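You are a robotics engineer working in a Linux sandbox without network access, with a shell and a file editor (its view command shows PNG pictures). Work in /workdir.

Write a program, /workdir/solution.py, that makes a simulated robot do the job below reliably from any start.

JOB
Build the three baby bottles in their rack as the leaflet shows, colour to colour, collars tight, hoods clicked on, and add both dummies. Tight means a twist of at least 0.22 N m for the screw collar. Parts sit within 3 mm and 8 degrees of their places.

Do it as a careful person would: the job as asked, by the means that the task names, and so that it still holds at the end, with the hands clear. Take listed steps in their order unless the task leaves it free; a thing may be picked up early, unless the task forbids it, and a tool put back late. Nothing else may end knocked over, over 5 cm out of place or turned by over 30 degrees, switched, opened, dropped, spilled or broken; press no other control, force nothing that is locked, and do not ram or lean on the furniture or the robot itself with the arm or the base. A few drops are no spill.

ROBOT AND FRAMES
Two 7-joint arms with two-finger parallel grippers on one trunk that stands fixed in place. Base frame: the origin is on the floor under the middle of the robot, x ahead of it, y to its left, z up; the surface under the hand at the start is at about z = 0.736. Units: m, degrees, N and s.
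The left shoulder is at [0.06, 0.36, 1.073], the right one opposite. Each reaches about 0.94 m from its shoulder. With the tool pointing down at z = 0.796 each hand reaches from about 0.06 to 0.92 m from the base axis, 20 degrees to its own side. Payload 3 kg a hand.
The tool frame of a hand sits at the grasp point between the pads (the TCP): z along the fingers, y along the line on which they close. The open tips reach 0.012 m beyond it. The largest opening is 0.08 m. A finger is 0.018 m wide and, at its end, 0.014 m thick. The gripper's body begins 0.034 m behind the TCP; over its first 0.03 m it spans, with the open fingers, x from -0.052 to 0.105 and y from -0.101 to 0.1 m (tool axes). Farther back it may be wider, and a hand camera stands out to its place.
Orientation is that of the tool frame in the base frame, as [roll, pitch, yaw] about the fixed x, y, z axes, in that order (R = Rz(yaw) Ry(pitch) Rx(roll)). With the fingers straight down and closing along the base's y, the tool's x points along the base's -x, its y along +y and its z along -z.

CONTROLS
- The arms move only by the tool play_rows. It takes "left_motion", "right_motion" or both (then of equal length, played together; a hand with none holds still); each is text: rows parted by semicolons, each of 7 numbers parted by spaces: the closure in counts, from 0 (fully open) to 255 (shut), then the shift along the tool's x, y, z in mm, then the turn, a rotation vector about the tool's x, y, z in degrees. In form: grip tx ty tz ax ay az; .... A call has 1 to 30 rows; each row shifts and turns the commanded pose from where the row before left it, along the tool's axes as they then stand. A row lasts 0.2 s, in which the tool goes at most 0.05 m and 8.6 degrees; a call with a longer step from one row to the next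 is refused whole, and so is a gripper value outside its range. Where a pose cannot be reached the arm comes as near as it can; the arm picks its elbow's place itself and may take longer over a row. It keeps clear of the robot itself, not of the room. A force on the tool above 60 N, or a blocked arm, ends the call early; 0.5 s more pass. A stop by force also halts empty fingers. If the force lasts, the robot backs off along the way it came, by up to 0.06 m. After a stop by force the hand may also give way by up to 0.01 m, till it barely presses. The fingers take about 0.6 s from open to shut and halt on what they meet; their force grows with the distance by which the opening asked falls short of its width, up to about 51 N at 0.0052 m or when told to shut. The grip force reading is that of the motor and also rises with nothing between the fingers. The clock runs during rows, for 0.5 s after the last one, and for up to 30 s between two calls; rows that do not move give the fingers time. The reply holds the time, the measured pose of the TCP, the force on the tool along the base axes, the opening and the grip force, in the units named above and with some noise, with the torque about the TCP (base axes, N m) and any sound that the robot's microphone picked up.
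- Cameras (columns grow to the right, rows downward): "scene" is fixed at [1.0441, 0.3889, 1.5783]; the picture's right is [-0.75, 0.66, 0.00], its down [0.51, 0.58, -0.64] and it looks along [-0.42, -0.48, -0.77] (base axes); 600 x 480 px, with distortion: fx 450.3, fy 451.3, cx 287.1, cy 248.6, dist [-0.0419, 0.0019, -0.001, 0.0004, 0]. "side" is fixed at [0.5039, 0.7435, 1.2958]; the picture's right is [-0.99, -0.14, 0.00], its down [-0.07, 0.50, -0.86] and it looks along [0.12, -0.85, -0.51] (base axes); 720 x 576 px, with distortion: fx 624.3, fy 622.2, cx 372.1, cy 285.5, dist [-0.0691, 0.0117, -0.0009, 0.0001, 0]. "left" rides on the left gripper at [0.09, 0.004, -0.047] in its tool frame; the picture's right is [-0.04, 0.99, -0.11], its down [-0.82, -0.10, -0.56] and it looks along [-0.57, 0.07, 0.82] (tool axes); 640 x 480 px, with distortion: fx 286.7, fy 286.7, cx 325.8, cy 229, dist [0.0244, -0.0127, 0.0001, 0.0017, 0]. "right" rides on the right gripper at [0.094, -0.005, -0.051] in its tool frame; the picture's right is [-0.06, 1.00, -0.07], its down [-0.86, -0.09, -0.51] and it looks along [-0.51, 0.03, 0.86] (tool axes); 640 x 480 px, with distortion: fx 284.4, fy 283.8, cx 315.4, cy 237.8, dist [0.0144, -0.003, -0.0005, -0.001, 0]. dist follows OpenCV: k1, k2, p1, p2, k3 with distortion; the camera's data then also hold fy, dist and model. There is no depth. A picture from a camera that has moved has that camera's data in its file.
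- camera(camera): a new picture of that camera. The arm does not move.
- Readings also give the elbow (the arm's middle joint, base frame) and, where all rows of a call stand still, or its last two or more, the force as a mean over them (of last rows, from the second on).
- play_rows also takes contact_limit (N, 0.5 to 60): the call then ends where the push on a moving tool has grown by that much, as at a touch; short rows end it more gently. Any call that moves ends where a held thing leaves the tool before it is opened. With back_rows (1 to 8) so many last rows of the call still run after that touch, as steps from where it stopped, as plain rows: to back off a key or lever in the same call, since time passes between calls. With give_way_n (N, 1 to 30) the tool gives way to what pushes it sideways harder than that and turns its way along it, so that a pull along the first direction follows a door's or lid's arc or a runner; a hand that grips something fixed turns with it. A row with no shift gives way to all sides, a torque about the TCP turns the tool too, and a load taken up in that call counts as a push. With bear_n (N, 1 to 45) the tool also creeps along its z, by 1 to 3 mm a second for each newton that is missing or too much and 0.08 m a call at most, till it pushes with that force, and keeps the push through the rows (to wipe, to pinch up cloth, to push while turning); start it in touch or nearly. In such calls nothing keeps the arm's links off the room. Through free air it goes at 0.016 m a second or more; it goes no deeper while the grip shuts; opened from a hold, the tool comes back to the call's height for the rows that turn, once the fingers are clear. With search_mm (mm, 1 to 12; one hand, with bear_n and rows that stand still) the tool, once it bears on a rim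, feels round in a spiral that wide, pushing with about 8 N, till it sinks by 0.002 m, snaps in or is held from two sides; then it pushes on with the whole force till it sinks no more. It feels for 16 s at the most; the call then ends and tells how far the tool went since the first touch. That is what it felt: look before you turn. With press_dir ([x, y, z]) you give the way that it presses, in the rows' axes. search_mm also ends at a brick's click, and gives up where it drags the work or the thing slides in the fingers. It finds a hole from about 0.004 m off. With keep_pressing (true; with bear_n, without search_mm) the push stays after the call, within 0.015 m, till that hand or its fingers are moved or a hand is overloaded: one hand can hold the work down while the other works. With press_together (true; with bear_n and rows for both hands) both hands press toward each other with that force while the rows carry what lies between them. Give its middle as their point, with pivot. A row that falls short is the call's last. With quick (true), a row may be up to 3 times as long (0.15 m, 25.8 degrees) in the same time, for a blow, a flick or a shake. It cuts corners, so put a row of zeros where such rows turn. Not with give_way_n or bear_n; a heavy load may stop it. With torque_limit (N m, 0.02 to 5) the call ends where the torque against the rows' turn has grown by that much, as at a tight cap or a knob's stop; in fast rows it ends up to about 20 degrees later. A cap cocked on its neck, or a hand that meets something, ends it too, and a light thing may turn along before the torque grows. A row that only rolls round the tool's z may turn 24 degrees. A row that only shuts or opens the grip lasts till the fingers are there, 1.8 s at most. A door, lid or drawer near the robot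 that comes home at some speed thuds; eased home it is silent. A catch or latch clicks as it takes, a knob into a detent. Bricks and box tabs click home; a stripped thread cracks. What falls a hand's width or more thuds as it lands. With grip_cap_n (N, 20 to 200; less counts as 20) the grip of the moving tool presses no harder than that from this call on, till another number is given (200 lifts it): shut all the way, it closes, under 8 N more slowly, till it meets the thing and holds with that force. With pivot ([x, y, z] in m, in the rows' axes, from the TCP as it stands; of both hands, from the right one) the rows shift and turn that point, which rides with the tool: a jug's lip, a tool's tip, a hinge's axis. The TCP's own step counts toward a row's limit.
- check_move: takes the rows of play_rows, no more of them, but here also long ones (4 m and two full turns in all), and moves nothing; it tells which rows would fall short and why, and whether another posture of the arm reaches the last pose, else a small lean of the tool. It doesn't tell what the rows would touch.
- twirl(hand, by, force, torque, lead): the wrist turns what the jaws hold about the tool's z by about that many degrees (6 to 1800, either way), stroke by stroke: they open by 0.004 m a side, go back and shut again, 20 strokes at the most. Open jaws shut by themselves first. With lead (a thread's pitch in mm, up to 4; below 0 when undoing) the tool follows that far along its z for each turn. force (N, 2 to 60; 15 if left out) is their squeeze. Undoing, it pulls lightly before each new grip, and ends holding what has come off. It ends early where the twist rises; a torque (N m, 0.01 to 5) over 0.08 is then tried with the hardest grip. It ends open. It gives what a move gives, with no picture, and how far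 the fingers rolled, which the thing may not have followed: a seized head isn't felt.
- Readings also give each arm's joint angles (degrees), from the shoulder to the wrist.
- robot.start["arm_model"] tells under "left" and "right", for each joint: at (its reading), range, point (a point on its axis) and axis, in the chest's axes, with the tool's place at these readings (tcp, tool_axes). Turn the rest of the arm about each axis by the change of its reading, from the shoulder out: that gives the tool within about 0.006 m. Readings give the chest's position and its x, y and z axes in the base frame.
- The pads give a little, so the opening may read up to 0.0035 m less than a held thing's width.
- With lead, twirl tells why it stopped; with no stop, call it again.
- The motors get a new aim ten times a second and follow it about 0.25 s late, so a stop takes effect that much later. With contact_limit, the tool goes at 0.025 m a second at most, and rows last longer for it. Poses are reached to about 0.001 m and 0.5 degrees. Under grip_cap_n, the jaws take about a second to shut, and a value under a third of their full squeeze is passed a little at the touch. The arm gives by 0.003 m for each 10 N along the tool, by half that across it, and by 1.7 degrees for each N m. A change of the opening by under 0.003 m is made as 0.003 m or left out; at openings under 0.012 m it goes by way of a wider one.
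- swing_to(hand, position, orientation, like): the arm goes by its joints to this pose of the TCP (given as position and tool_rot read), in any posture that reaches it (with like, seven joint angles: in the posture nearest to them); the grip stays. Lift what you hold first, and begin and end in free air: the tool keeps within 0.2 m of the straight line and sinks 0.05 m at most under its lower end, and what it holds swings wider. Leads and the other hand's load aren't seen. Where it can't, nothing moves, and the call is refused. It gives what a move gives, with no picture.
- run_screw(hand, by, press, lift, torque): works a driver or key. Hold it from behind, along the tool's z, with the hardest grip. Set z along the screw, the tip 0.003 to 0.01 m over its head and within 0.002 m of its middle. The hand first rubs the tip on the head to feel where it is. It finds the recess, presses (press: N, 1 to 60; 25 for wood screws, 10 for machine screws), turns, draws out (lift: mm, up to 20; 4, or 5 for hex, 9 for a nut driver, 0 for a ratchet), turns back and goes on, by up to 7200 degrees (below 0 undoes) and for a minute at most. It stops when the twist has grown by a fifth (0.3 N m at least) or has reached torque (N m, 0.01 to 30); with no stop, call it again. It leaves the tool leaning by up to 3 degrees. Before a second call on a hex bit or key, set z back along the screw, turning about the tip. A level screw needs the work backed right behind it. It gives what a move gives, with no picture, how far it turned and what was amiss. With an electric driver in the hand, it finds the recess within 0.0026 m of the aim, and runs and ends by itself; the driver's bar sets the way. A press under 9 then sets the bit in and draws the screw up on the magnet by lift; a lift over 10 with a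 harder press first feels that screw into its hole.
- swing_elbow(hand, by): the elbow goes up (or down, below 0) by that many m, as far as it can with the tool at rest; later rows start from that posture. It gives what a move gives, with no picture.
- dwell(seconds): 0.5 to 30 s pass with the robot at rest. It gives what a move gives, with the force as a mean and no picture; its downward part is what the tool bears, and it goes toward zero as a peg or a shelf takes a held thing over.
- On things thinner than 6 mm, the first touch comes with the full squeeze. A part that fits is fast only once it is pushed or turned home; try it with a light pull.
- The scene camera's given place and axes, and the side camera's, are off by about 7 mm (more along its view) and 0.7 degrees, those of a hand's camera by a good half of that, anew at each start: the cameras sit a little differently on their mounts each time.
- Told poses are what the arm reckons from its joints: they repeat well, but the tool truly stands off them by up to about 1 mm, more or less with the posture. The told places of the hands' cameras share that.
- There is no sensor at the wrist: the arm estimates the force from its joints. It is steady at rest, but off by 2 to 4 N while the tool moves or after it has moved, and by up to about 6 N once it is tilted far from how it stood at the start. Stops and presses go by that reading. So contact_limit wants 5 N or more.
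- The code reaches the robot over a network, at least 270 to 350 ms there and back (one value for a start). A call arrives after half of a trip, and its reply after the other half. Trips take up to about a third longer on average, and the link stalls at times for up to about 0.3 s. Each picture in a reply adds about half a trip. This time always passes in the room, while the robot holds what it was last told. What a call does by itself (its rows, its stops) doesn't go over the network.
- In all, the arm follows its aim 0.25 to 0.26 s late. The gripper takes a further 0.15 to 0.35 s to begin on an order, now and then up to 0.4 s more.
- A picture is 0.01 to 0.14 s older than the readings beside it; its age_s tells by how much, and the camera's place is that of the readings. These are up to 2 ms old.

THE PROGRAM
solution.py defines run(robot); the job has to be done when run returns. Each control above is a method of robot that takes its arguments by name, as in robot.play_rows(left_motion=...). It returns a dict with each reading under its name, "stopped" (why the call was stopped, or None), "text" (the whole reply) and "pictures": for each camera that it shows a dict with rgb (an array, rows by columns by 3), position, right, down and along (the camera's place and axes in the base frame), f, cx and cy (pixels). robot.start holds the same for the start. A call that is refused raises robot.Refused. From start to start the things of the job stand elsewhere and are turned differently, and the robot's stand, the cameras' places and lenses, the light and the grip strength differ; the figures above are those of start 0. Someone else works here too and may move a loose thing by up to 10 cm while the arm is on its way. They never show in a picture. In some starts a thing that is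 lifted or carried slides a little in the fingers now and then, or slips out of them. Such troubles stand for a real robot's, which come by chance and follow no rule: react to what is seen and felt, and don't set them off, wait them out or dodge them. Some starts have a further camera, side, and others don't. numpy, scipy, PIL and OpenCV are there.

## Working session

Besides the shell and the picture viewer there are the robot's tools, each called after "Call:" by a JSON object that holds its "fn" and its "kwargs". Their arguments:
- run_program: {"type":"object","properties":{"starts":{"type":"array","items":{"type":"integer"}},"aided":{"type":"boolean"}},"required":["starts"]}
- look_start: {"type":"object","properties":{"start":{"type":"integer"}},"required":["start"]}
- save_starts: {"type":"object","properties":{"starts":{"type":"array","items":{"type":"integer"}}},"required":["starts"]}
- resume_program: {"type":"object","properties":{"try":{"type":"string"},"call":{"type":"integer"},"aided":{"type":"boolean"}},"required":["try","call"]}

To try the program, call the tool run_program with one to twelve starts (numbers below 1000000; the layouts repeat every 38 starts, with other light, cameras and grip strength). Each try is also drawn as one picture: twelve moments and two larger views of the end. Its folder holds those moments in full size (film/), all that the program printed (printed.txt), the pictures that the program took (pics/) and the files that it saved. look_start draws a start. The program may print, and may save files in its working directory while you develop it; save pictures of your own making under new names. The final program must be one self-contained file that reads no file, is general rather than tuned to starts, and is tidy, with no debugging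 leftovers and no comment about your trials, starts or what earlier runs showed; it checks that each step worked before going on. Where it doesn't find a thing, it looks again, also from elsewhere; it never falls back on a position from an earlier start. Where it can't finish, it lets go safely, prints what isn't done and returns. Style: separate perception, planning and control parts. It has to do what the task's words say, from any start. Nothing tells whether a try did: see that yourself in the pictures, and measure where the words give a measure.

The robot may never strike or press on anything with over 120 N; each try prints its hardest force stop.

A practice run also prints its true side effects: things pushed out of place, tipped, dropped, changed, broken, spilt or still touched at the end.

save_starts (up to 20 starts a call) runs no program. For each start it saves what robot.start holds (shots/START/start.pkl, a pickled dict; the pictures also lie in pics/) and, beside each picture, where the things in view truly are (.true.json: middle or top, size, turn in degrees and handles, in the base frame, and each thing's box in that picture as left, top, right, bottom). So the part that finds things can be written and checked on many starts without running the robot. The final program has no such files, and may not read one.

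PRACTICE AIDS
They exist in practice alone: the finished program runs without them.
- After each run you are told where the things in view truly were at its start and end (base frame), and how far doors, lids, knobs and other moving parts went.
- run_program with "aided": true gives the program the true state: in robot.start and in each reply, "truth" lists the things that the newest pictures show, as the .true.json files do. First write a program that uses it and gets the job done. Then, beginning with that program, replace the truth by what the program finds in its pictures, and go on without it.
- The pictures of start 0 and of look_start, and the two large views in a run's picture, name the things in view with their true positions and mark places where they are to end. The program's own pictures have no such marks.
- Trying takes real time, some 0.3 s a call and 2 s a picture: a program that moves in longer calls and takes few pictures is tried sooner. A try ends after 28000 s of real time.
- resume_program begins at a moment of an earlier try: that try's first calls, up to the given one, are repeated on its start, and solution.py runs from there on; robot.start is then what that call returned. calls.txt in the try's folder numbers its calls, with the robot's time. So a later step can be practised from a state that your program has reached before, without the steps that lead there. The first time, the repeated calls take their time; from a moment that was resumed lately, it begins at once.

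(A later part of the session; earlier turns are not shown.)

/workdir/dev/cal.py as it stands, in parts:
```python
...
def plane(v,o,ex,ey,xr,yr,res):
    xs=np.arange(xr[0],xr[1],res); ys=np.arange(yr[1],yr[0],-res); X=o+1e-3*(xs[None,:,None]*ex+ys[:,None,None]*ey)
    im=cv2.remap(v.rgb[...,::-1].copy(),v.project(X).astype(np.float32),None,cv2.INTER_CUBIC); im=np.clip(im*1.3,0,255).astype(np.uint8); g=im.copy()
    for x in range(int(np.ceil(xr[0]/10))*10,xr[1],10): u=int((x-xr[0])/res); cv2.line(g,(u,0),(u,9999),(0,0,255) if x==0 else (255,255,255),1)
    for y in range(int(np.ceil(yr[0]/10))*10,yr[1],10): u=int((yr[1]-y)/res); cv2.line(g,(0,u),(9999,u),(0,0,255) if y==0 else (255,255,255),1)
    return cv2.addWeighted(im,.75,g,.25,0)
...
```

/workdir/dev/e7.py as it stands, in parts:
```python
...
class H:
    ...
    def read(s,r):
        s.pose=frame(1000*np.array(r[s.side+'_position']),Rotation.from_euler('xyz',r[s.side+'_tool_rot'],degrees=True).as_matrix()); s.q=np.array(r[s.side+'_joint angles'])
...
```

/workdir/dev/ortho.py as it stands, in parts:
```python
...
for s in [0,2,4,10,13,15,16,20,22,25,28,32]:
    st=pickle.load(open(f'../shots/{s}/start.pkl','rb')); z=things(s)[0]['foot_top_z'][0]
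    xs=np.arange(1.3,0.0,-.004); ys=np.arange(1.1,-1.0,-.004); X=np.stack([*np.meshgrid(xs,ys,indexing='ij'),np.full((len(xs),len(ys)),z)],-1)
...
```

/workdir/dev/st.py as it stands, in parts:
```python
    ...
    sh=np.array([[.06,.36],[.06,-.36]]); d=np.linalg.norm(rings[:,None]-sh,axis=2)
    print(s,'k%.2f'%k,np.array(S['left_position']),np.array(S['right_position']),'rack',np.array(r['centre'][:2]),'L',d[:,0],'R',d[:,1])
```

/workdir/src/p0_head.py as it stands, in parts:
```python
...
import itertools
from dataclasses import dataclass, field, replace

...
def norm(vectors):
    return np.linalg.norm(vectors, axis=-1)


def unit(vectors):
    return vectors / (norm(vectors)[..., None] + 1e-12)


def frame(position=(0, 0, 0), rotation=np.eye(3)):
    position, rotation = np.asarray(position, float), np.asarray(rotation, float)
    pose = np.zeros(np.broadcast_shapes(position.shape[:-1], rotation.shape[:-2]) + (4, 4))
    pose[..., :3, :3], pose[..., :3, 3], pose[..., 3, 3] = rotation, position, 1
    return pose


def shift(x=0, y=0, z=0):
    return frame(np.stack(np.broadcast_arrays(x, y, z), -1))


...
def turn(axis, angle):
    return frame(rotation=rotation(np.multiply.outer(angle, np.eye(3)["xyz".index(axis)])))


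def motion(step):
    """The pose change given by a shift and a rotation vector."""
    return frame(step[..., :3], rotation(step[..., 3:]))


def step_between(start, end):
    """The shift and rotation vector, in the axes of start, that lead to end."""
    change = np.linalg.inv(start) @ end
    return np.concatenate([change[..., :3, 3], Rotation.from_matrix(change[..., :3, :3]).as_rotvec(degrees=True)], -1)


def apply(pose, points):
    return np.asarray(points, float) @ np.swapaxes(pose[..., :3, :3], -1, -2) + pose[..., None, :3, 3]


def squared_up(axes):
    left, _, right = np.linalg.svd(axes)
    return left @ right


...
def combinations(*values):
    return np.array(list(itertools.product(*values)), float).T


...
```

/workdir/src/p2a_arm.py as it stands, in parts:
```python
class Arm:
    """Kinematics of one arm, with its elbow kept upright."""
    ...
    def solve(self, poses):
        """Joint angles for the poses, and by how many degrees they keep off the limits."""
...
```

View /workdir/pics/m.png

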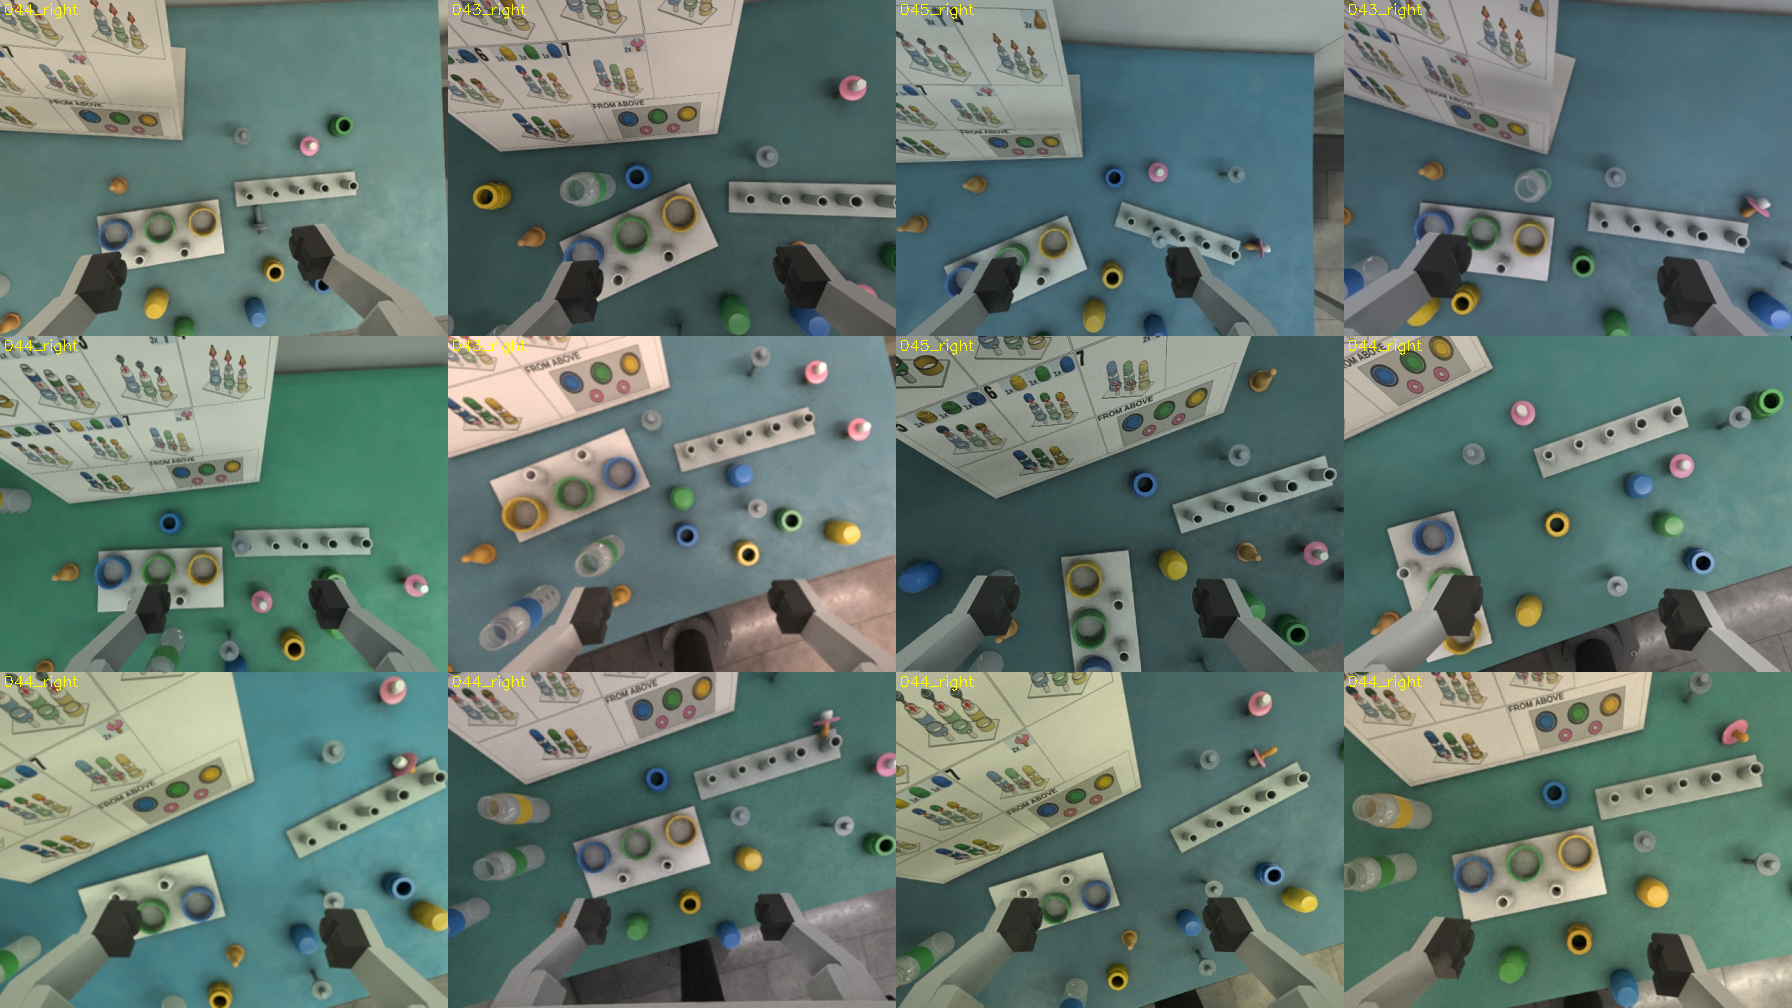

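```bash
cd /workdir/src && cat > p1a_shapes.py <<'E'


# ----------------------------------------------------------------------------------------------
# Shapes
# ----------------------------------------------------------------------------------------------

BLUE, GREEN, YELLOW, ORANGE, PINK, GREY, WHITE, TABLE, OWN, ANY = range(10)
COLOUR_NAMES = {BLUE: "blue ", GREEN: "green ", YELLOW: "yellow "}


def revolve(radial, axial, angles):
    return np.stack(np.broadcast_arrays(radial * np.cos(angles), radial * np.sin(angles), axial), -1)


def evenly(start, end, spacing, least=1):
    count = max(least, round(abs(end - start) / spacing))
    return start + (np.arange(count) + 0.5) * (end - start) / count


class Lathe:
    """A turned solid, given by corners (radius, height, paint up to the next corner)."""

    def __init__(self, corners, at=(0, 0, 0)):
        self.at, corners = np.array(at, float), np.array(corners, float)
        self.starts, self.sides = corners[:-1, :2], np.diff(corners[:, :2], axis=0)
        normals = unit(self.sides[:, ::-1] * [1, -1])
        creases, skin, self.flanks = [], [], []
        for index, (start, side, normal) in enumerate(zip(self.starts, self.sides, normals)):
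            if index:
                angles = evenly(0, 2 * np.pi, 2.5 / start[0], 12)
                creases.append(np.stack([self.at + revolve(*start, angles), revolve(1, 0, angles + np.pi / 2),
                                         revolve(*normals[index - 1], angles), revolve(*normal, angles)], 1))
            if abs(normal[0]) > 0.15:
                self.flanks += [(*(start + share * side), *normal) for share in evenly(0, 1, 2.5 / norm(side))]
            for share in evenly(0, 1, 5 / norm(side)):
                radius, height = start + share * side
                angles = evenly(0, 2 * np.pi, 5 / radius, 6)
                skin.append(np.column_stack([self.at + revolve(radius, height, angles), revolve(*normal, angles),
                                             np.full(len(angles), corners[index, 2])]))
        self.creases, self.skin, self.flanks = np.concatenate(creases), np.concatenate(skin), np.array(self.flanks)

    def grazed(self, eye):
        """Points and tangents where the line of sight grazes the round flanks."""
        eye = eye - self.at
        radius, height, outward, upward = self.flanks.T
        cosine = (radius - upward * (eye[2] - height) / outward) / (norm(eye[:2]) + 1e-9)
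        radius, height, outward, upward = self.flanks[abs(cosine) < 1].T
        angles = np.arctan2(eye[1], eye[0]) + np.outer([-1, 1], np.arccos(cosine[abs(cosine) < 1]))
        return np.stack([self.at + revolve(radius, height, angles), revolve(-upward, outward, angles)], 2).reshape(-1, 2, 3)

    def hides(self, points, eye):
        rays, points = unit(eye - points), points - self.at
        rise = np.where(abs(self.sides[:, 1]) < 0.01, 0.01, self.sides[:, 1])
        slope = self.sides[:, 0] / rise
        radius, growth = self.starts[:, 0] + slope * (points[:, 2:] - self.starts[:, 1]), slope * rays[:, 2:]
        square = (rays[:, :2] ** 2).sum(1, keepdims=True) - growth ** 2 + 1e-12
        linear = (points[:, :2] * rays[:, :2]).sum(1, keepdims=True) - radius * growth
        root = linear ** 2 - square * ((points[:, :2] ** 2).sum(1, keepdims=True) - radius ** 2)
        way = (np.multiply.outer([-1, 1], np.sqrt(abs(root))) - linear) / square
        share = (points[:, 2:] + way * rays[:, 2:] - self.starts[:, 1]) / rise
        return ((root > 0) & (way > 0.5) & (abs(share - 0.5) <= 0.5)).any((0, 2))


class Block:
    """A cuboid, given by its spans along x, y and z."""

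    def __init__(self, *spans, paint=ANY):
        self.spans, self.paint = np.sort(np.array(spans, float)), paint

    def grid(self, fixed, spacing):
        return combinations(*[[span[fixed[axis]]] if axis in fixed else evenly(*span, spacing)
                              for axis, span in enumerate(self.spans)]).T

    @cached_property
    def creases(self):
        axes = np.eye(3)
        return np.concatenate([
            np.stack(np.broadcast_arrays(self.grid({one: first, other: second}, 6), axes[3 - one - other],
                                         (2 * first - 1) * axes[one], (2 * second - 1) * axes[other]), 1)
            for one, other in ((0, 1), (0, 2), (1, 2)) for first in (0, 1) for second in (0, 1)])

    @cached_property
    def skin(self):
        return np.array([(*point, *((2 * end - 1) * np.eye(3)[axis]), self.paint)
                         for axis in range(3) for end in (0, 1) for point in self.grid({axis: end}, 12)])

    def grazed(self, eye):
        return np.zeros((0, 2, 3))

    def hides(self, points, eye):
        ways = np.sort((self.spans - points[..., None]) / (unit(eye - points)[..., None] + 1e-12))
        enters, leaves = ways[..., 0].max(1), ways[..., 1].min(1)
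        return (leaves > np.maximum(enters, 0.5)) & (enters < norm(eye - points))

    def distance(self, points):
        beyond = abs(points - self.spans.mean(1)) - np.diff(self.spans)[:, 0] / 2
        return norm(np.maximum(beyond, 0)) + np.minimum(beyond.max(-1), 0)


class Shape:
    def __init__(self, *solids):
        self.solids = solids
        self.creases = np.concatenate([solid.creases for solid in solids])
        self.sharp = (self.creases[:, 2] * self.creases[:, 3]).sum(1) < 0.82
        skin = np.concatenate([solid.skin for solid in solids])
        self.points, self.normals, self.paints = skin[:, :3], skin[:, 3:6], skin[:, 6].astype(int)
        self.height, self.radius = self.creases[:, 0, 2].max(), norm(self.creases[:, 0, :2]).max()

    def hides(self, points, eye):
        return np.any([solid.hides(points, eye) for solid in self.solids], 0)

    def outline(self, eye):
        """Pairs of points, 0.1 mm apart, along all the edges that the eye can see."""
        facing = np.einsum("nkj,nj->nk", self.creases[:, 2:], eye - self.creases[:, 0]) > 0
        shown = np.where(self.sharp, facing.any(1), facing[:, 0] ^ facing[:, 1])
        edges = np.concatenate([self.creases[shown, :2]] + [solid.grazed(eye) for solid in self.solids])
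        edges = edges[~self.hides(edges[:, 0], eye)]
        return np.stack([edges[:, 0], edges[:, 0] + 0.1 * edges[:, 1]])


def tube(outer, inner, height, paint, at):
    return Lathe([(outer + 0.5, 0, ANY), (outer, 0, paint), (outer, height, paint), (inner, height, ANY),
                  (inner, 0, ANY), (inner - 0.5, 0, ANY)], at)


PLATE = 6.3
RINGS = {BLUE: (-90, 21, PLATE), GREEN: (0, 21, PLATE), YELLOW: (90, 21, PLATE)}
POSTS = [(-45, -33, PLATE), (45, -33, PLATE)]
LEAFLET_LEAN = 57
SHAPES = {
    "bottle": Shape(Lathe([(0, 0, ANY), (25, 0, ANY), (25, 80, ANY), (23, 86.1, ANY), (17.7, 90.3, ANY),
                           (17.6, 104.5, ANY), (14.7, 104.5, ANY), (14.7, 90, ANY)]),
                    Lathe([(25, 49.2, ANY), (25.1, 49.2, OWN), (25.1, 75.9, ANY), (25, 75.9, ANY)])),
    "vent": Shape(Lathe([(0, 0, ANY), (4.7, 0, GREY), (4.8, 39, GREY), (13.8, 39, GREY), (13.9, 44.5, ANY),
                         (16.9, 44.7, ANY), (16.9, 47.9, GREY), (6.3, 47.9, GREY), (6.4, 58.3, ANY),
                         (5, 60.2, GREY), (0, 60.4, ANY)])),
    "teat": Shape(Lathe([(0, 0, ORANGE), (17.3, 0, ANY), (17.3, 1.8, ORANGE), (12.6, 1.8, ORANGE),
                         (12.6, 10.4, ORANGE), (10.5, 17.1, ORANGE), (5.2, 24.1, ORANGE), (5.9, 31, ORANGE),
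                         (4.2, 36.3, ORANGE), (0, 36.8, ANY)])),
    "collar": Shape(Lathe([(18, 18.3, ANY), (18, 0, OWN), (22.4, 0, OWN), (22.4, 16.5, OWN), (19.4, 17.3, OWN),
                           (19.4, 24.1, OWN), (13.2, 24.1, ANY), (13.2, 18.3, ANY), (18, 18.3, ANY)])),
    "hood": Shape(Lathe([(19.7, 20, ANY), (19.7, 0, OWN), (22.4, 0, OWN), (22.4, 16.6, OWN), (20.5, 30.1, OWN),
                         (15, 37.3, OWN), (0, 37.3, ANY)])),
    "dummy": Shape(Lathe([(0, 0, ORANGE), (3.1, 0, ORANGE), (6.1, 2.1, ORANGE), (6.6, 7.9, ORANGE),
                          (4.4, 20, ORANGE), (4.5, 24, PINK), (20.1, 24.5, ANY), (20.1, 27.5, PINK),
                          (8.2, 28.7, WHITE), (8.4, 38.4, WHITE), (6.6, 42, WHITE), (0, 42.3, ANY)])),
    "rack": Shape(Block((-127.3, 127.3), (-60.4, 60.4), (2, PLATE), paint=WHITE),
                  *[tube(29.8, 25.7, 20.7, colour, at) for colour, at in RINGS.items()],
                  *[tube(10.9, 7.2, 28.2, ANY, at) for at in POSTS]),
    "strip": Shape(Block((-125, 125), (-22, 22), (0, 5), paint=WHITE),
                   *[tube(9, 6, 35, ANY, (50 * place, 0, 5)) for place in range(-2, 3)]),
    "leaflet": Shape(Block((0, 275), (-200, 200), (-0.5, 0), paint=WHITE)),
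}


def hand_blocks(gap):
    """The fingers, palm, housing, camera and wrist in the tool frame."""
    fingers = [Block((-width, width), (side * gap / 2, side * (gap / 2 + thickness)), span)
               for side in (-1, 1) for width, thickness, span in ((9, 14, (-10, 12)), (11, 27, (-34, -10)))]
    return fingers + [Block((-20, 20), (-103, 103), (-60, -34)), Block((-32, 32), (-104, 104), (-128, -60)),
                      Block((-54, -28), (-22, 22), (-92, -45)), Block((25, 80), (-8, 8), (-90, -55)),
                      Block((68, 112), (-24, 24), (-76, -28)), Block((-48, 48), (-48, 48), (-260, -110))]


@dataclass(eq=False)
class Body:
    kind: str
    pose: np.ndarray
    scale: float = 1.0
    colour: int = ANY

    @property
    def shape(self):
        return SHAPES[self.kind]

    @property
    def name(self):
        return COLOUR_NAMES.get(self.colour, "") + self.kind

    @property
    def placing(self):
        return self.pose * [self.scale, self.scale, self.scale, 1]

    @property
    def centre(self):
        return self.at(self.shape.height / 2)

    @property
    def size(self):
        return self.scale * np.hypot(self.shape.radius, self.shape.height / 2)

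    @property
    def points(self):
        return apply(self.placing, self.shape.points)

    def at(self, height):
        return self.pose[:3, 3] + self.scale * height * self.pose[:3, 2]

    def local(self, points):
        return (points - self.pose[:3, 3]) @ self.pose[:3, :3] / self.scale

    def hides(self, points, eye):
        hidden = norm(np.cross(unit(points - eye), self.centre - eye)) < self.size
        if hidden.any():
            hidden[hidden] = self.shape.hides(self.local(points[hidden]), self.local(eye))
        return hidden

    def moved(self, change):
        return replace(self, pose=change @ self.pose)
E
sed -i 's/^from dataclasses import dataclass, field, replace/from dataclasses import dataclass, field, replace\nfrom functools import cached_property/' p0_head.py
cat > p1b_view.py <<'E'


# ----------------------------------------------------------------------------------------------
# Perception
# ----------------------------------------------------------------------------------------------

def camera_pose(picture):
    return frame(1000 * np.array(picture["position"]),
                 squared_up(np.array([picture["right"], picture["down"], picture["along"]]).T))


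def chroma(rgb):
    """Hue and saturation as a point in a plane."""
    return rgb @ np.float32([[1, 0], [-0.5, 0.866], [-0.5, -0.866]]) / (rgb.max(-1, keepdims=True) + 8)


def sample(image, pixels):
    flat = pixels.reshape(-1, pixels.shape[-2], 2).astype(np.float32)
    values = cv2.remap(image, flat, None, cv2.INTER_CUBIC, borderMode=cv2.BORDER_REPLICATE)
    return values.reshape(pixels.shape[:-1] + (-1,))


class Camera:
    """A hand camera; its true mount and its colour cast are measured on the rack."""

    def __init__(self, picture, tool):
        self.told_mount = self.mount = np.linalg.inv(tool) @ camera_pose(picture)
        self.focal = np.array([picture["f"], picture.get("fy", picture["f"])])
        self.middle = np.array([picture["cx"], picture["cy"]])
        self.distortion = np.array(picture.get("dist", np.zeros(5)))
        self.size = np.array(picture["rgb"].shape[1::-1])
        self.gains = np.ones(3, np.float32)

    def project(self, points):
        flat = points[..., :2] / np.maximum(points[..., 2:], 1)
        square = np.minimum((flat ** 2).sum(-1, keepdims=True), 2.5)
        radial, skew = self.distortion[:2], self.distortion[[3, 2]]
        stretch = 1 + square * (radial[0] + square * radial[1]) + 2 * (flat.clip(-2, 2) @ skew)[..., None]
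        return (flat * stretch + square * skew) * self.focal + self.middle


class View:
    def __init__(self, camera, picture, gap):
        self.camera, self.tool = camera, camera_pose(picture) @ np.linalg.inv(camera.told_mount)
        self.image = cv2.GaussianBlur(np.float32(picture["rgb"]), (0, 0), 0.7)
        self.covered = np.pad(np.zeros(camera.size[::-1] - 8, np.uint8), 4, constant_values=1)
        for block in hand_blocks(gap)[:5]:
            corners = apply(np.linalg.inv(camera.mount), combinations(*(block.spans + [-1, 1])).T)
            cv2.fillConvexPoly(self.covered, cv2.convexHull(np.int32(camera.project(corners))), 1)

    @property
    def pose(self):
        return self.tool @ self.camera.mount

    @property
    def eye(self):
        return self.pose[:3, 3]

    def project(self, points):
        pose = self.pose
        return self.camera.project((points - pose[:3, 3]) @ pose[:3, :3])

    def shows(self, points, others=()):
        columns, rows = self.project(points).clip(0, self.camera.size - 1).astype(int).T
        shown = self.covered[rows, columns] == 0
        for other in others:
            shown[shown] = ~other.hides(points[shown], self.eye)
        return shown

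    def colours(self, points):
        return sample(self.image, self.project(points)).clip(0) * self.camera.gains

    def edges_near(self, outline, reach):
        """For each outline point: the nearest edge in the picture, its normal and its weight."""
        pixels, ahead = self.project(outline)
        along = unit(ahead - pixels)
        normals = along[:, ::-1] * [1, -1]
        offsets = np.arange(-np.ceil(2 * reach + 1.5), np.ceil(2 * reach + 1.5) + 0.1, 0.5)
        line = pixels[:, None] + offsets[:, None] * normals[:, None]
        profile = sum(sample(self.image, line + aside * along[:, None]) for aside in (-1, 0, 1)) / 3
        slope = norm(profile[:, 2:] - profile[:, :-2])
        before, here, after = slope[:, :-2], slope[:, 1:-1], slope[:, 2:]
        merit = (here >= before) * (here > after) * here / (here + 8) * np.exp(-(offsets[2:-2] / reach) ** 2 / 2)
        best = np.arange(len(pixels)), merit.argmax(1)
        bend = np.minimum(before[best] - 2 * here[best] + after[best], -1e-3)
        offset = offsets[2:-2][best[1]] + (0.25 * (before[best] - after[best]) / bend).clip(-0.5, 0.5)
        return pixels + offset[:, None] * normals, normals, (merit[best] > 0) / (1 + 36 / (here[best] ** 2 + 1e-6))
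E
cat > ../dev/ds.py <<'E'
import sys,pickle,glob,time
import numpy as np
np.set_printoptions(precision=2,suppress=True,linewidth=220)
src=''.join(open(f).read() for f in sorted(glob.glob('/workdir/src/p*.py'))); open('/workdir/dev/cur.py','w').write(src)
from cur import *
def load(d):
    st,L,Q=pickle.load(open(d+'/log.pkl','rb'))
    cams={s:Camera(st['pictures'][s],Arm(st,s).tool) for s in('left','right')}; V=[]; T={}
    for side,tag,pic,tr in [(s,'start',st['pictures'][s],st['truth']) for s in cams]+L:
        v=View(cams[side],pic,80); v.tag=tag; v.side=side; v.pic=pic; V.append(v)
        for t in tr: T[(t['name'],tuple(np.round(np.array(t['centre'])*1000)))]=t
    out=[]
    for t in T.values():
        t=dict(t,kind=t['name'].split()[1],c=1000*np.array(t['centre']))
        if all(norm(t['c']-o['c'])>5 for o in out): out.append(t)
    return st,cams,V,out
DIRS=sorted(glob.glob('/workdir/runs/01[56]_start*'))
def draw(v,bodies,z=1,col=(255,0,0),crop=None):
    im=cv2.resize(np.uint8(v.pic['rgb'] if hasattr(v,'pic') else v.image),None,fx=z,fy=z,interpolation=cv2.INTER_CUBIC)
    for b in bodies:
        X=apply(b.placing,b.shape.outline(b.local(v.eye))[0]); X=X[v.shows(X,[o for o in bodies if o is not b])]
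        for p in v.project(X): cv2.circle(im,tuple(((p+.5)*z*16-8).astype(int)),8,col,-1,cv2.LINE_AA,4)
    if crop is not None:
        c=(v.project(crop[0][None])[0]+.5)*z; im=cv2.getRectSubPix(im,(crop[1],crop[2]),(float(c[0]),float(c[1])))
    return im
def sheet(ims,cols,out='/workdir/pics/m.png'):
    ims=list(ims)
    while len(ims)%cols: ims.append(ims[0]*0)
    cv2.imwrite(out,np.vstack([np.hstack(ims[i:i+cols]) for i in range(0,len(ims),cols)])[...,::-1])
E
cd ../dev && cat > col.py <<'E'
from ds import *
ims=[]
for d in DIRS:
    st,cams,V,T=load(d); r=[t for t in T if t['kind']=='rack'][0]; k=r['size'][0]/.255; z=1000*r['foot_top_z'][0]
    rack=Body('rack',shift(*r['c'][:2],z)@turn('z',r['yaw']),k)
    im=np.full((360,360,3),255,np.uint8); cv2.circle(im,(180,180),170,(200,200,200)); cv2.circle(im,(180,180),85,(200,200,200)); cv2.putText(im,d[-7:],(2,12),0,.45,(0,0,0))
    def med(v,P):
        P=P[v.shows(P)]
        return np.median(v.colours(P),0) if len(P)>4 and norm(P[0]-v.eye)<520 else None
    W=apply(rack.placing,combinations([-100,-85,0,10,85,100],[-45,-25],[6]).T)
    for c in cams.values():
        w=np.median([m for v in V if v.camera is c for m in [med(v,W)] if m is not None],0); c.gains=np.float32(w.mean()/w)
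    def dot(m,col,v):
        if m is not None: cv2.circle(im,tuple(np.int32(180+170*chroma(m)*[1,-1])),2,col,-1 if v.side=='left' else 1)
    for v in V:
        dot(med(v,W),(0,0,0),v)
        for x,y in combinations(range(-100,101,100),range(-300,301,150)).T: dot(med(v,combinations(x+np.arange(-50,51,20),y+np.arange(-70,71,20),[0]).T+rack.pose[:3,3]) if abs(y)>200 else None,(0,200,200),v)
        for t in T:
            h={'bottle':62,'vent':48,'teat':10,'collar':5,'hood':20,'dummy':27}.get(t['kind'])
            if h and t['tilt']<5:
                rr={'collar':18,'dummy':14,'vent':9}.get(t['kind'],5)
                if t['kind']=='bottle':
                    u=unit((v.eye-t['c'])*[1,1,0])*25
                    if unit(v.eye-t['c'])[2]>.85: continue
                else: u=0
                dot(med(v,revolve(rr,(20 if t['kind']=='collar' else h)*k+z,np.arange(12)*.52)+t['c']*[1,1,0]+u),{'bottle':(150,0,200),'vent':(130,130,130),'teat':(255,120,0),'collar':(0,0,255),'hood':(0,160,0),'dummy':(255,0,150)}[t['kind']],v)
        for c,at in RINGS.items(): dot(med(v,apply(rack.placing,at+revolve(27.7,17,np.arange(12)*.52))),(255,0,0),v)
    ims.append(im); print(d[-7:],len(T),end='; ')
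sheet(ims,5)
E
python3 col.py
```

```text
_start0 16; start32 16; start42 16; start10 16; start11 16; start13 16; start15 16; _start2 16; start20 16; start22 16; start25 16; start35 16; _start4 16; start73 16; start80 16; 
```

View /workdir/pics/m.png

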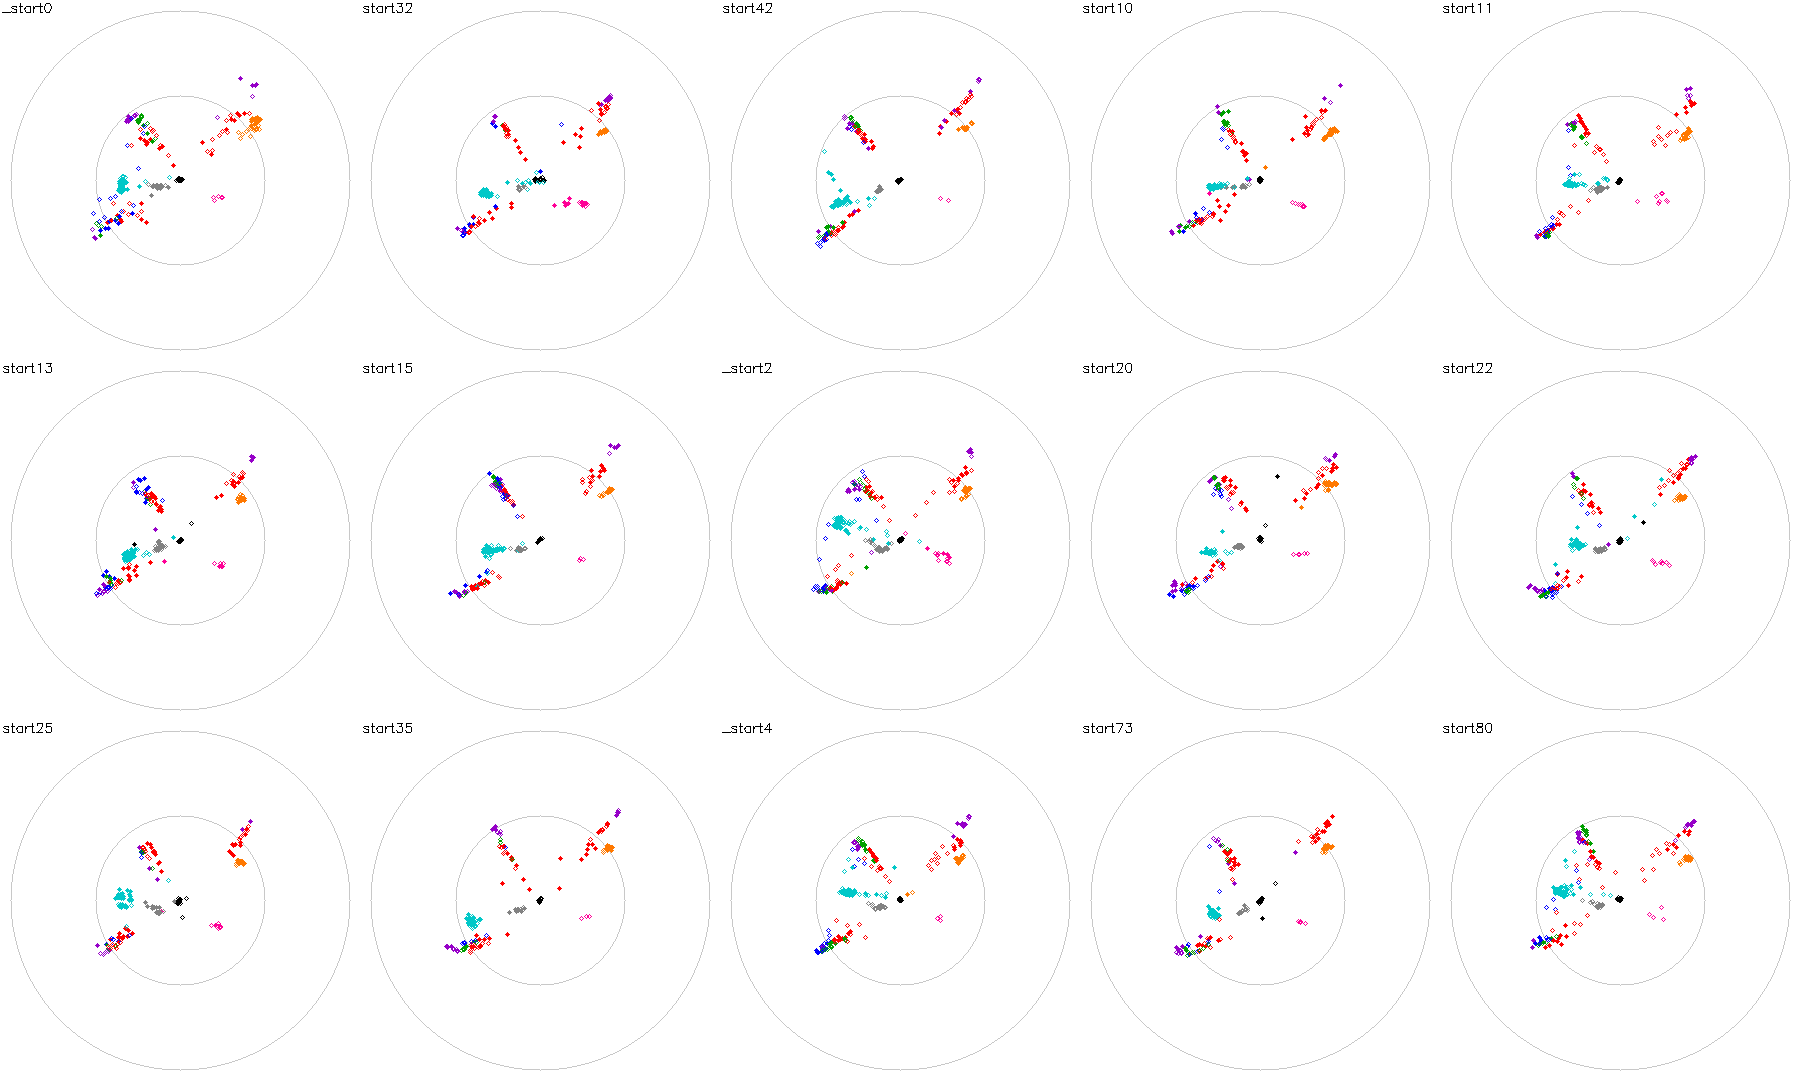

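```bash
cd /workdir/src && python3 - <<'E'
s=open('p1b_view.py').read()
s=s.replace('''def camera_pose(picture):''','''CHROMAS = np.float32([(-0.46, -0.29), (-0.22, 0.33), (0.4, 0.45), (0.39, 0.27), (0.23, -0.1), (-0.11, -0.045),
                      (0, 0), (-0.32, -0.03)])  # from BLUE to TABLE, under white light


def camera_pose(picture):''')
s=s.replace('''        self.gains = np.ones(3, np.float32)
''','''        self.gains, self.chromas = np.ones(3, np.float32), CHROMAS.copy()

    def balance(self, white, table):
        self.gains = np.float32(white.mean() / white)
        shades = chroma(table * self.gains)
        self.chromas[TABLE] = np.median(shades[shades[:, 0] <= np.percentile(shades[:, 0], 50)], 0)

    def classify(self, rgb):
        """How likely each of the known colours is."""
        likelihood = np.exp(-norm(chroma(rgb * self.gains)[..., None, :] - self.chromas) / 0.025)
        return likelihood / (likelihood.sum(-1, keepdims=True) + 3e-5)
''')
s=s.replace('''        return sample(self.image, self.project(points)).clip(0) * self.camera.gains
''','''        return sample(self.image, self.project(points)).clip(0) if len(points) else np.zeros((0, 3), np.float32)

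    def pixels_per_mm(self, point):
        return self.camera.focal[0] / max(30, (point - self.eye) @ self.pose[:3, 2])
''')
s=s.replace('''    flat = pixels.reshape(-1, pixels.shape[-2], 2).astype(np.float32)
    values = cv2.remap(image, flat, None, cv2.INTER_CUBIC, borderMode=cv2.BORDER_REPLICATE)
    return values.reshape(pixels.shape[:-1] + (-1,))
''','''    count = pixels.size // 2
    sheet = np.resize(np.float32(pixels), (count // 64 + 1, 64, 2))
    values = cv2.remap(image, sheet, None, cv2.INTER_CUBIC, borderMode=cv2.BORDER_REPLICATE)
    return values.reshape(-1, 3)[:count].reshape(pixels.shape[:-1] + (3,))
''')
s=s.replace(".clip(0) if len(points) else np.zeros((0, 3), np.float32)",".clip(0)")
s=s.replace('''    def edges_near(self''','''    def outline(self, body, others):
        outline = body.shape.outline(body.local(self.eye))
        return outline[:, self.shows(apply(body.placing, outline[0]), others)]

    def edges_near(self''')
s+='''

def fit(build, spread, views, reaches, others=()):
    """The body build(values) whose outline lies best on the pictures' edges.

    The values are expected within about +-spread; reaches tells, round by round, how far to seek an edge.
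    """
    spread = np.array(spread, float)
    values, nudges = np.zeros(len(spread)), np.diag(spread)[spread > 0]
    for reach in reaches:
        body, sights, trust, width = build(values), [], [], []
        for view in views:
            outline = view.outline(body, others)
            if outline.shape[1] > 8:
                pixels = max(1, reach * view.pixels_per_mm(body.centre))
                edges, normals, weights = view.edges_near(apply(body.placing, outline), pixels)
                sights.append((view, outline[0], edges, normals))
                trust.extend(weights)
                width.extend([pixels / 2] * len(weights))
        if not sights:
            break

        def misses(trial):
            placing = build(trial).placing
            return np.concatenate([((view.project(apply(placing, points)) - edges) * normals).sum(1)
                                   for view, points, edges, normals in sights])

        miss = misses(values)
        slopes = np.array([misses(values + nudge / 100) - miss for nudge in nudges]) * 100
        step = np.zeros(len(nudges))
        for _ in range(4):
            weighted = slopes * trust / (1 + ((miss + step @ slopes) / width) ** 2)
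            step = -np.linalg.solve(weighted @ slopes.T + 5 * np.eye(len(step)),
                                    weighted @ miss + 5 * values[spread > 0] / spread[spread > 0])
        values = values + step @ nudges
    return build(values)


def refine(body, spread, views, reaches, others=(), about=None):
    """Fits the body's pose; spread bounds its shifts and turns in the frame 'about' (else round its centre)."""
    about = frame(body.centre) if about is None else about
    back = np.linalg.inv(about)
    return fit(lambda values: body.moved(about @ motion(values) @ back), spread, views, reaches, others)


def edge_match(body, views, others=()):
    """The share of the body's outline that runs along edges in the pictures."""
    support = [np.zeros(8)]
    for view in views:
        pixels, ahead = view.project(apply(body.placing, view.outline(body, others)))
        along = unit(ahead - pixels)
        across = along[:, ::-1] * [1, -1]
        spots = pixels + np.multiply.outer([-1, 0, 1], across) * max(0.5, 0.3 * view.pixels_per_mm(body.centre))
        step, drift = (((sample(view.image, spots + way) - sample(view.image, spots - way)) ** 2).sum(-1)
                       for way in (across, along))
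        support.append(((step - 3 * drift) / (step + 3 * drift + 150)).max(0).clip(0))
    return np.concatenate(support).mean()


def paint_match(body, views, others=()):
    """The share of the body's visible skin that has the colour it should have."""
    right, total = 0, 1e-6
    paints = np.where(body.shape.paints == OWN, body.colour, body.shape.paints)
    for view in views:
        facing = (body.shape.normals * unit(body.local(view.eye) - body.shape.points)).sum(1)
        chosen = np.flatnonzero((facing > 0.2) & (paints != ANY))
        chosen = chosen[view.shows(body.points[chosen], [body, *others])]
        chances = view.camera.classify(view.colours(body.points[chosen]))
        right += chances[np.arange(len(chosen)), paints[chosen]] @ facing[chosen]
        total += facing[chosen].sum()
    return right / total


class Chart:
    """What several views agree on over a patch of the table."""
    CELL = 5

    def __init__(self, views, middle, half_sizes):
        self.views = views
        self.cells = np.stack(np.meshgrid(*[at + np.arange(-half, half + 1, self.CELL)
                                            for at, half in zip(middle, half_sizes)], indexing="ij"), -1)

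    def votes(self, level):
        """For each cell at that height: the votes for each colour, and how many views cast them."""
        points = np.insert(self.cells.reshape(-1, 2), 2, level, 1)
        votes, voters = np.zeros((len(points), len(CHROMAS))), np.zeros(len(points))
        for view in self.views:
            shown = np.flatnonzero(norm(points - view.eye) < 640)
            shown = shown[view.shows(points[shown])]
            votes[shown] += view.camera.classify(view.colours(points[shown]))
            voters[shown] += 1
        return votes.reshape(self.cells.shape[:2] + (-1,)), voters.reshape(self.cells.shape[:2] + (1,))

    def colours(self, level):
        votes, voters = self.votes(level)
        return votes / (voters + 0.5)

    def bare(self, level):
        """1 where some view has seen the bare table."""
        votes, voters = self.votes(level)
        return (votes[..., TABLE] / (0.6 + 0.25 * voters[..., 0])).clip(0, 1)

    def best_place(self, marks, yaws, level):
        """The pose at which the marks (layer, points) gather the most."""
        best = []
        for yaw in yaws:
            score = 0
            for layer, points in marks:
                stencil = np.zeros((121, 121))
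                np.add.at(stencil, tuple(np.int32(apply(turn("z", yaw), points)[:, :2].T / self.CELL + 60.5)), 1)
                score = score + cv2.filter2D(layer, -1, stencil / len(points), borderType=cv2.BORDER_CONSTANT)
            best.append((score.max(), yaw, *self.cells.reshape(-1, 2)[score.argmax()]))
        _, yaw, x, y = max(best)
        return shift(x, y, level) @ turn("z", yaw)

    def peaks(self, level, colours):
        """(strength, colour, point) for each blob of these colours."""
        heights = level + np.arange(8, 75, 11)
        volume, peaks = np.stack([self.colours(height) for height in heights], 2), []
        for colour in colours:
            blobs = ndimage.gaussian_filter(volume[..., colour], (2.2, 2.2, 0.4) if colour <= YELLOW else (1.5, 1.5, 0.4))
            for row, column, layer in np.argwhere((blobs == ndimage.maximum_filter(blobs, (7, 7, 5))) & (blobs > 0.15)):
                peaks.append((blobs[row, column, layer], colour, np.append(self.cells[row, column], heights[layer])))
        return sorted(peaks, key=lambda peak: -peak[0])


def patch(x_span, y_span):
    return combinations(evenly(*x_span, 5), evenly(*y_span, 5), [0]).T


def border(half_length, half_width):
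    points = patch((-half_length - 15, half_length + 15), (-half_width - 15, half_width + 15))
    return points[(abs(points[:, :2]) > [half_length, half_width]).any(1)]


def spot_rack(chart, level):
    plate, rings = chart.colours(level + PLATE), chart.colours(level + 20)
    marks = [(rings[..., colour], at + revolve(np.array([[24], [28], [32]]), 0, np.arange(40) / 6.37).reshape(-1, 3))
             for colour, at in RINGS.items()]
    marks += [(plate[..., WHITE], patch((-115, 115), (-55, -10))), (plate[..., TABLE], border(135, 66))]
    return Body("rack", chart.best_place(marks, range(0, 360, 5), level))


def resized(body, values):
    return replace(body, pose=body.pose @ shift(*values[:3]) @ turn("z", values[3]), scale=body.scale + values[4])


def calibrate(rack, views, cameras):
    """Fits the rack's pose and size together with the cameras' mounts."""
    def build(values):
        for camera, change in zip(cameras, values[5:].reshape(-1, 6)):
            camera.mount = camera.told_mount @ motion(change)
        return resized(rack, values)

    return fit(build, [10, 10, 10, 4, 0.06] + [4, 4, 4, 0.5, 0.5, 0.5] * len(cameras), views, (9, 9, 6, 6, 4, 3, 2, 1.5, 1, 1))
'''
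open('p1b_view.py','w').write(s)
E
cd ../dev && cat > t1.py <<'E'
from ds import *
ims=[]
for d in DIRS:
    st,cams,V,T=load(d); r=[t for t in T if t['kind']=='rack'][0]; t0=time.time()
    mid=500*(st['left_position'][1]+st['right_position'][1]); S=[v for v in V if v.tag!='rack']
    for c in cams.values():
        px=np.concatenate([v.colours(P[v.shows(P)]) for v in S if v.camera is c for P in [combinations(range(450,900,10),mid+np.arange(-400,450,10),[740]).T]])
        c.balance(np.median(px[px.min(1)>np.percentile(px.min(1),88)],0),px)
    ch=Chart(S,(650,mid+50),(450,700)); rack0=spot_rack(ch,740); t1=time.time()
    rack=calibrate(rack0,[v for v in V if norm(v.eye-rack0.centre)<520],list(cams.values())); t2=time.time()
    z=rack.pose[2,3]
    print(d[-7:],rack0.pose[:2,3]-r['c'][:2],rack.pose[:3,3]-[*r['c'][:2],1000*r['foot_top_z'][0]],'k %.3f %.3f'%(rack.scale,r['size'][0]/.255),'yaw %.1f'%(np.degrees(np.arctan2(*rack.pose[1::-1,0]))-r['yaw']),'e %.2f p %.2f'%(edge_match(rack,V),paint_match(rack,V)),*[step_between(c.told_mount,c.mount).round(1) for c in cams.values()],'%.1f %.1f'%(t1-t0,t2-t1))
    ch=Chart(V,(650,mid+50),(450,700)); b=ch.bare(z); C=ch.colours(z+6)
    ims.append(np.uint8(255*np.dstack([C[...,WHITE],b,C[...,GREY]]))[::-1,::-1])
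    pickle.dump((rack.pose,rack.scale,{s:(c.mount,c.gains,c.chromas) for s,c in cams.items()}),open(d+'/cal.pkl','wb'))
sheet([cv2.resize(i,None,fx=1.3,fy=1.3) for i in ims],5)
E
python3 t1.py
```

```text
_start0 [-7.    1.55] [-0.16  0.05  0.18] k 0.996 1.000 yaw 0.3 e 0.81 p 0.86 [ 3.2  2.6  2.1 -0.2 -0.3 -0. ] [ 0.5  3.7  2.2 -0.1 -0.7  0.2] 1.7 1.9
start32 [-4.   5.3] [-0.89 -0.    0.4 ] k 1.068 1.071 yaw 0.3 e 0.82 p 0.85 [-1.9  1.2 -1.1 -0.2 -0.3 -0.2] [ 0.9  1.5  7.7 -0.1 -0.1 -0.2] 1.7 2.0
start42 [ 1.   -4.15] [0.04 0.62 0.74] k 1.013 1.016 yaw -0.3 e 0.81 p 0.85 [ 0.1 -3.5  3.   0.1 -0.1  0.1] [-2.6  0.8 -0.3  0.2  0.4  0.3] 1.6 2.2
start10 [-3.   -3.75] [ 1.05 -0.36  0.99] k 0.936 0.937 yaw 0.1 e 0.79 p 0.81 [ 5.1 -2.1  8.9 -0.2  0.1 -0.1] [-0.4  1.6 -1.  -0.   0.   0. ] 1.6 2.0
start11 [-2.    3.25] [-0.43 -0.18  1.26] k 1.082 1.086 yaw -0.4 e 0.81 p 0.87 [ 0.6 -0.  -0.6 -0.3 -0.  -0.2] [-3.   5.8  2.7 -0.1 -0.2 -0. ] 1.5 2.2
start13 [-2.  -1.6] [0.32 0.46 0.52] k 1.000 1.004 yaw -0.1 e 0.78 p 0.76 [ 0.8 -1.7  3.3  0.3  0.4 -0. ] [ 0.1  1.1 -6.2  0.5  0.   0.5] 1.5 2.1
start15 [-4.   0.8] [-0.05  0.19  0.69] k 0.992 0.992 yaw -0.4 e 0.80 p 0.81 [-0.2  0.3  2.5 -0.2 -0.2 -0.5] [-1.2  1.6  1.5 -0.3  0.  -0.4] 1.6 2.3
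_start2 [ 2.   -2.35] [-0.15 -0.34  0.36] k 1.058 1.063 yaw -0.1 e 0.78 p 0.84 [-1.4  2.   2.  -0.1 -0.1 -0.3] [ 2.4  2.  -9.8  0.3  0.3 -0.1] 1.7 2.2
start20 [2.  2.8] [ 0.16 -0.65  2.43] k 1.045 1.051 yaw 0.0 e 0.80 p 0.79 [-0.2 -0.6 -1.4  0.3 -0.4  0.1] [-4.   1.5  3.6  0.4 -0.2  0.1] 1.7 1.8
start22 [3.   2.25] [0.8  0.21 0.85] k 1.011 1.016 yaw -0.1 e 0.81 p 0.88 [-4.1  2.1 -0.1 -0.1  0.1  0.2] [ 0.  -0.5 -0.7 -0.1  0.6 -0. ] 1.7 2.1
start25 [ 2.   -4.75] [-0.09 -0.37  0.45] k 0.973 0.976 yaw 0.5 e 0.83 p 0.84 [-2.7 -2.3  7.7  0.1  0.1  0. ] [-1.7  0.7 -4.6  0.   0.1 -0.1] 1.6 2.2
start35 [1. 3.] [-0.24 -0.69  0.8 ] k 0.967 0.973 yaw 0.3 e 0.79 p 0.75 [-1.8 -1.2 -5.7 -0.5 -0.   0.2] [-1.   0.7  1.7 -0.1  0.2  0.6] 1.7 2.2
_start4 [-4.    0.15] [ 0.14 -0.48  1.26] k 1.014 1.016 yaw -0.4 e 0.78 p 0.81 [-0.8 -1.1 -1.2  0.2  0.2  0.6] [ 2.2  0.6 -0.4 -0.8 -0.2 -0. ] 1.7 1.9
start73 [ 1.   -4.65] [ 0.56 -0.22  0.92] k 0.971 0.973 yaw 0.4 e 0.82 p 0.84 [-0.1 -4.6  6.2 -0.2  0.2 -0.1] [ 3.4  1.9  3.2 -0.1  0.2  0.2] 1.7 2.2
start80 [-4.   -2.25] [-0.07 -0.95  0.94] k 1.015 1.016 yaw -0.4 e 0.79 p 0.84 [-1.5 -1.8 -3.  -0.2  0.5 -0.1] [-0.5  3.7 -5.8 -0.4 -0.1  0. ] 1.8 2.4
```

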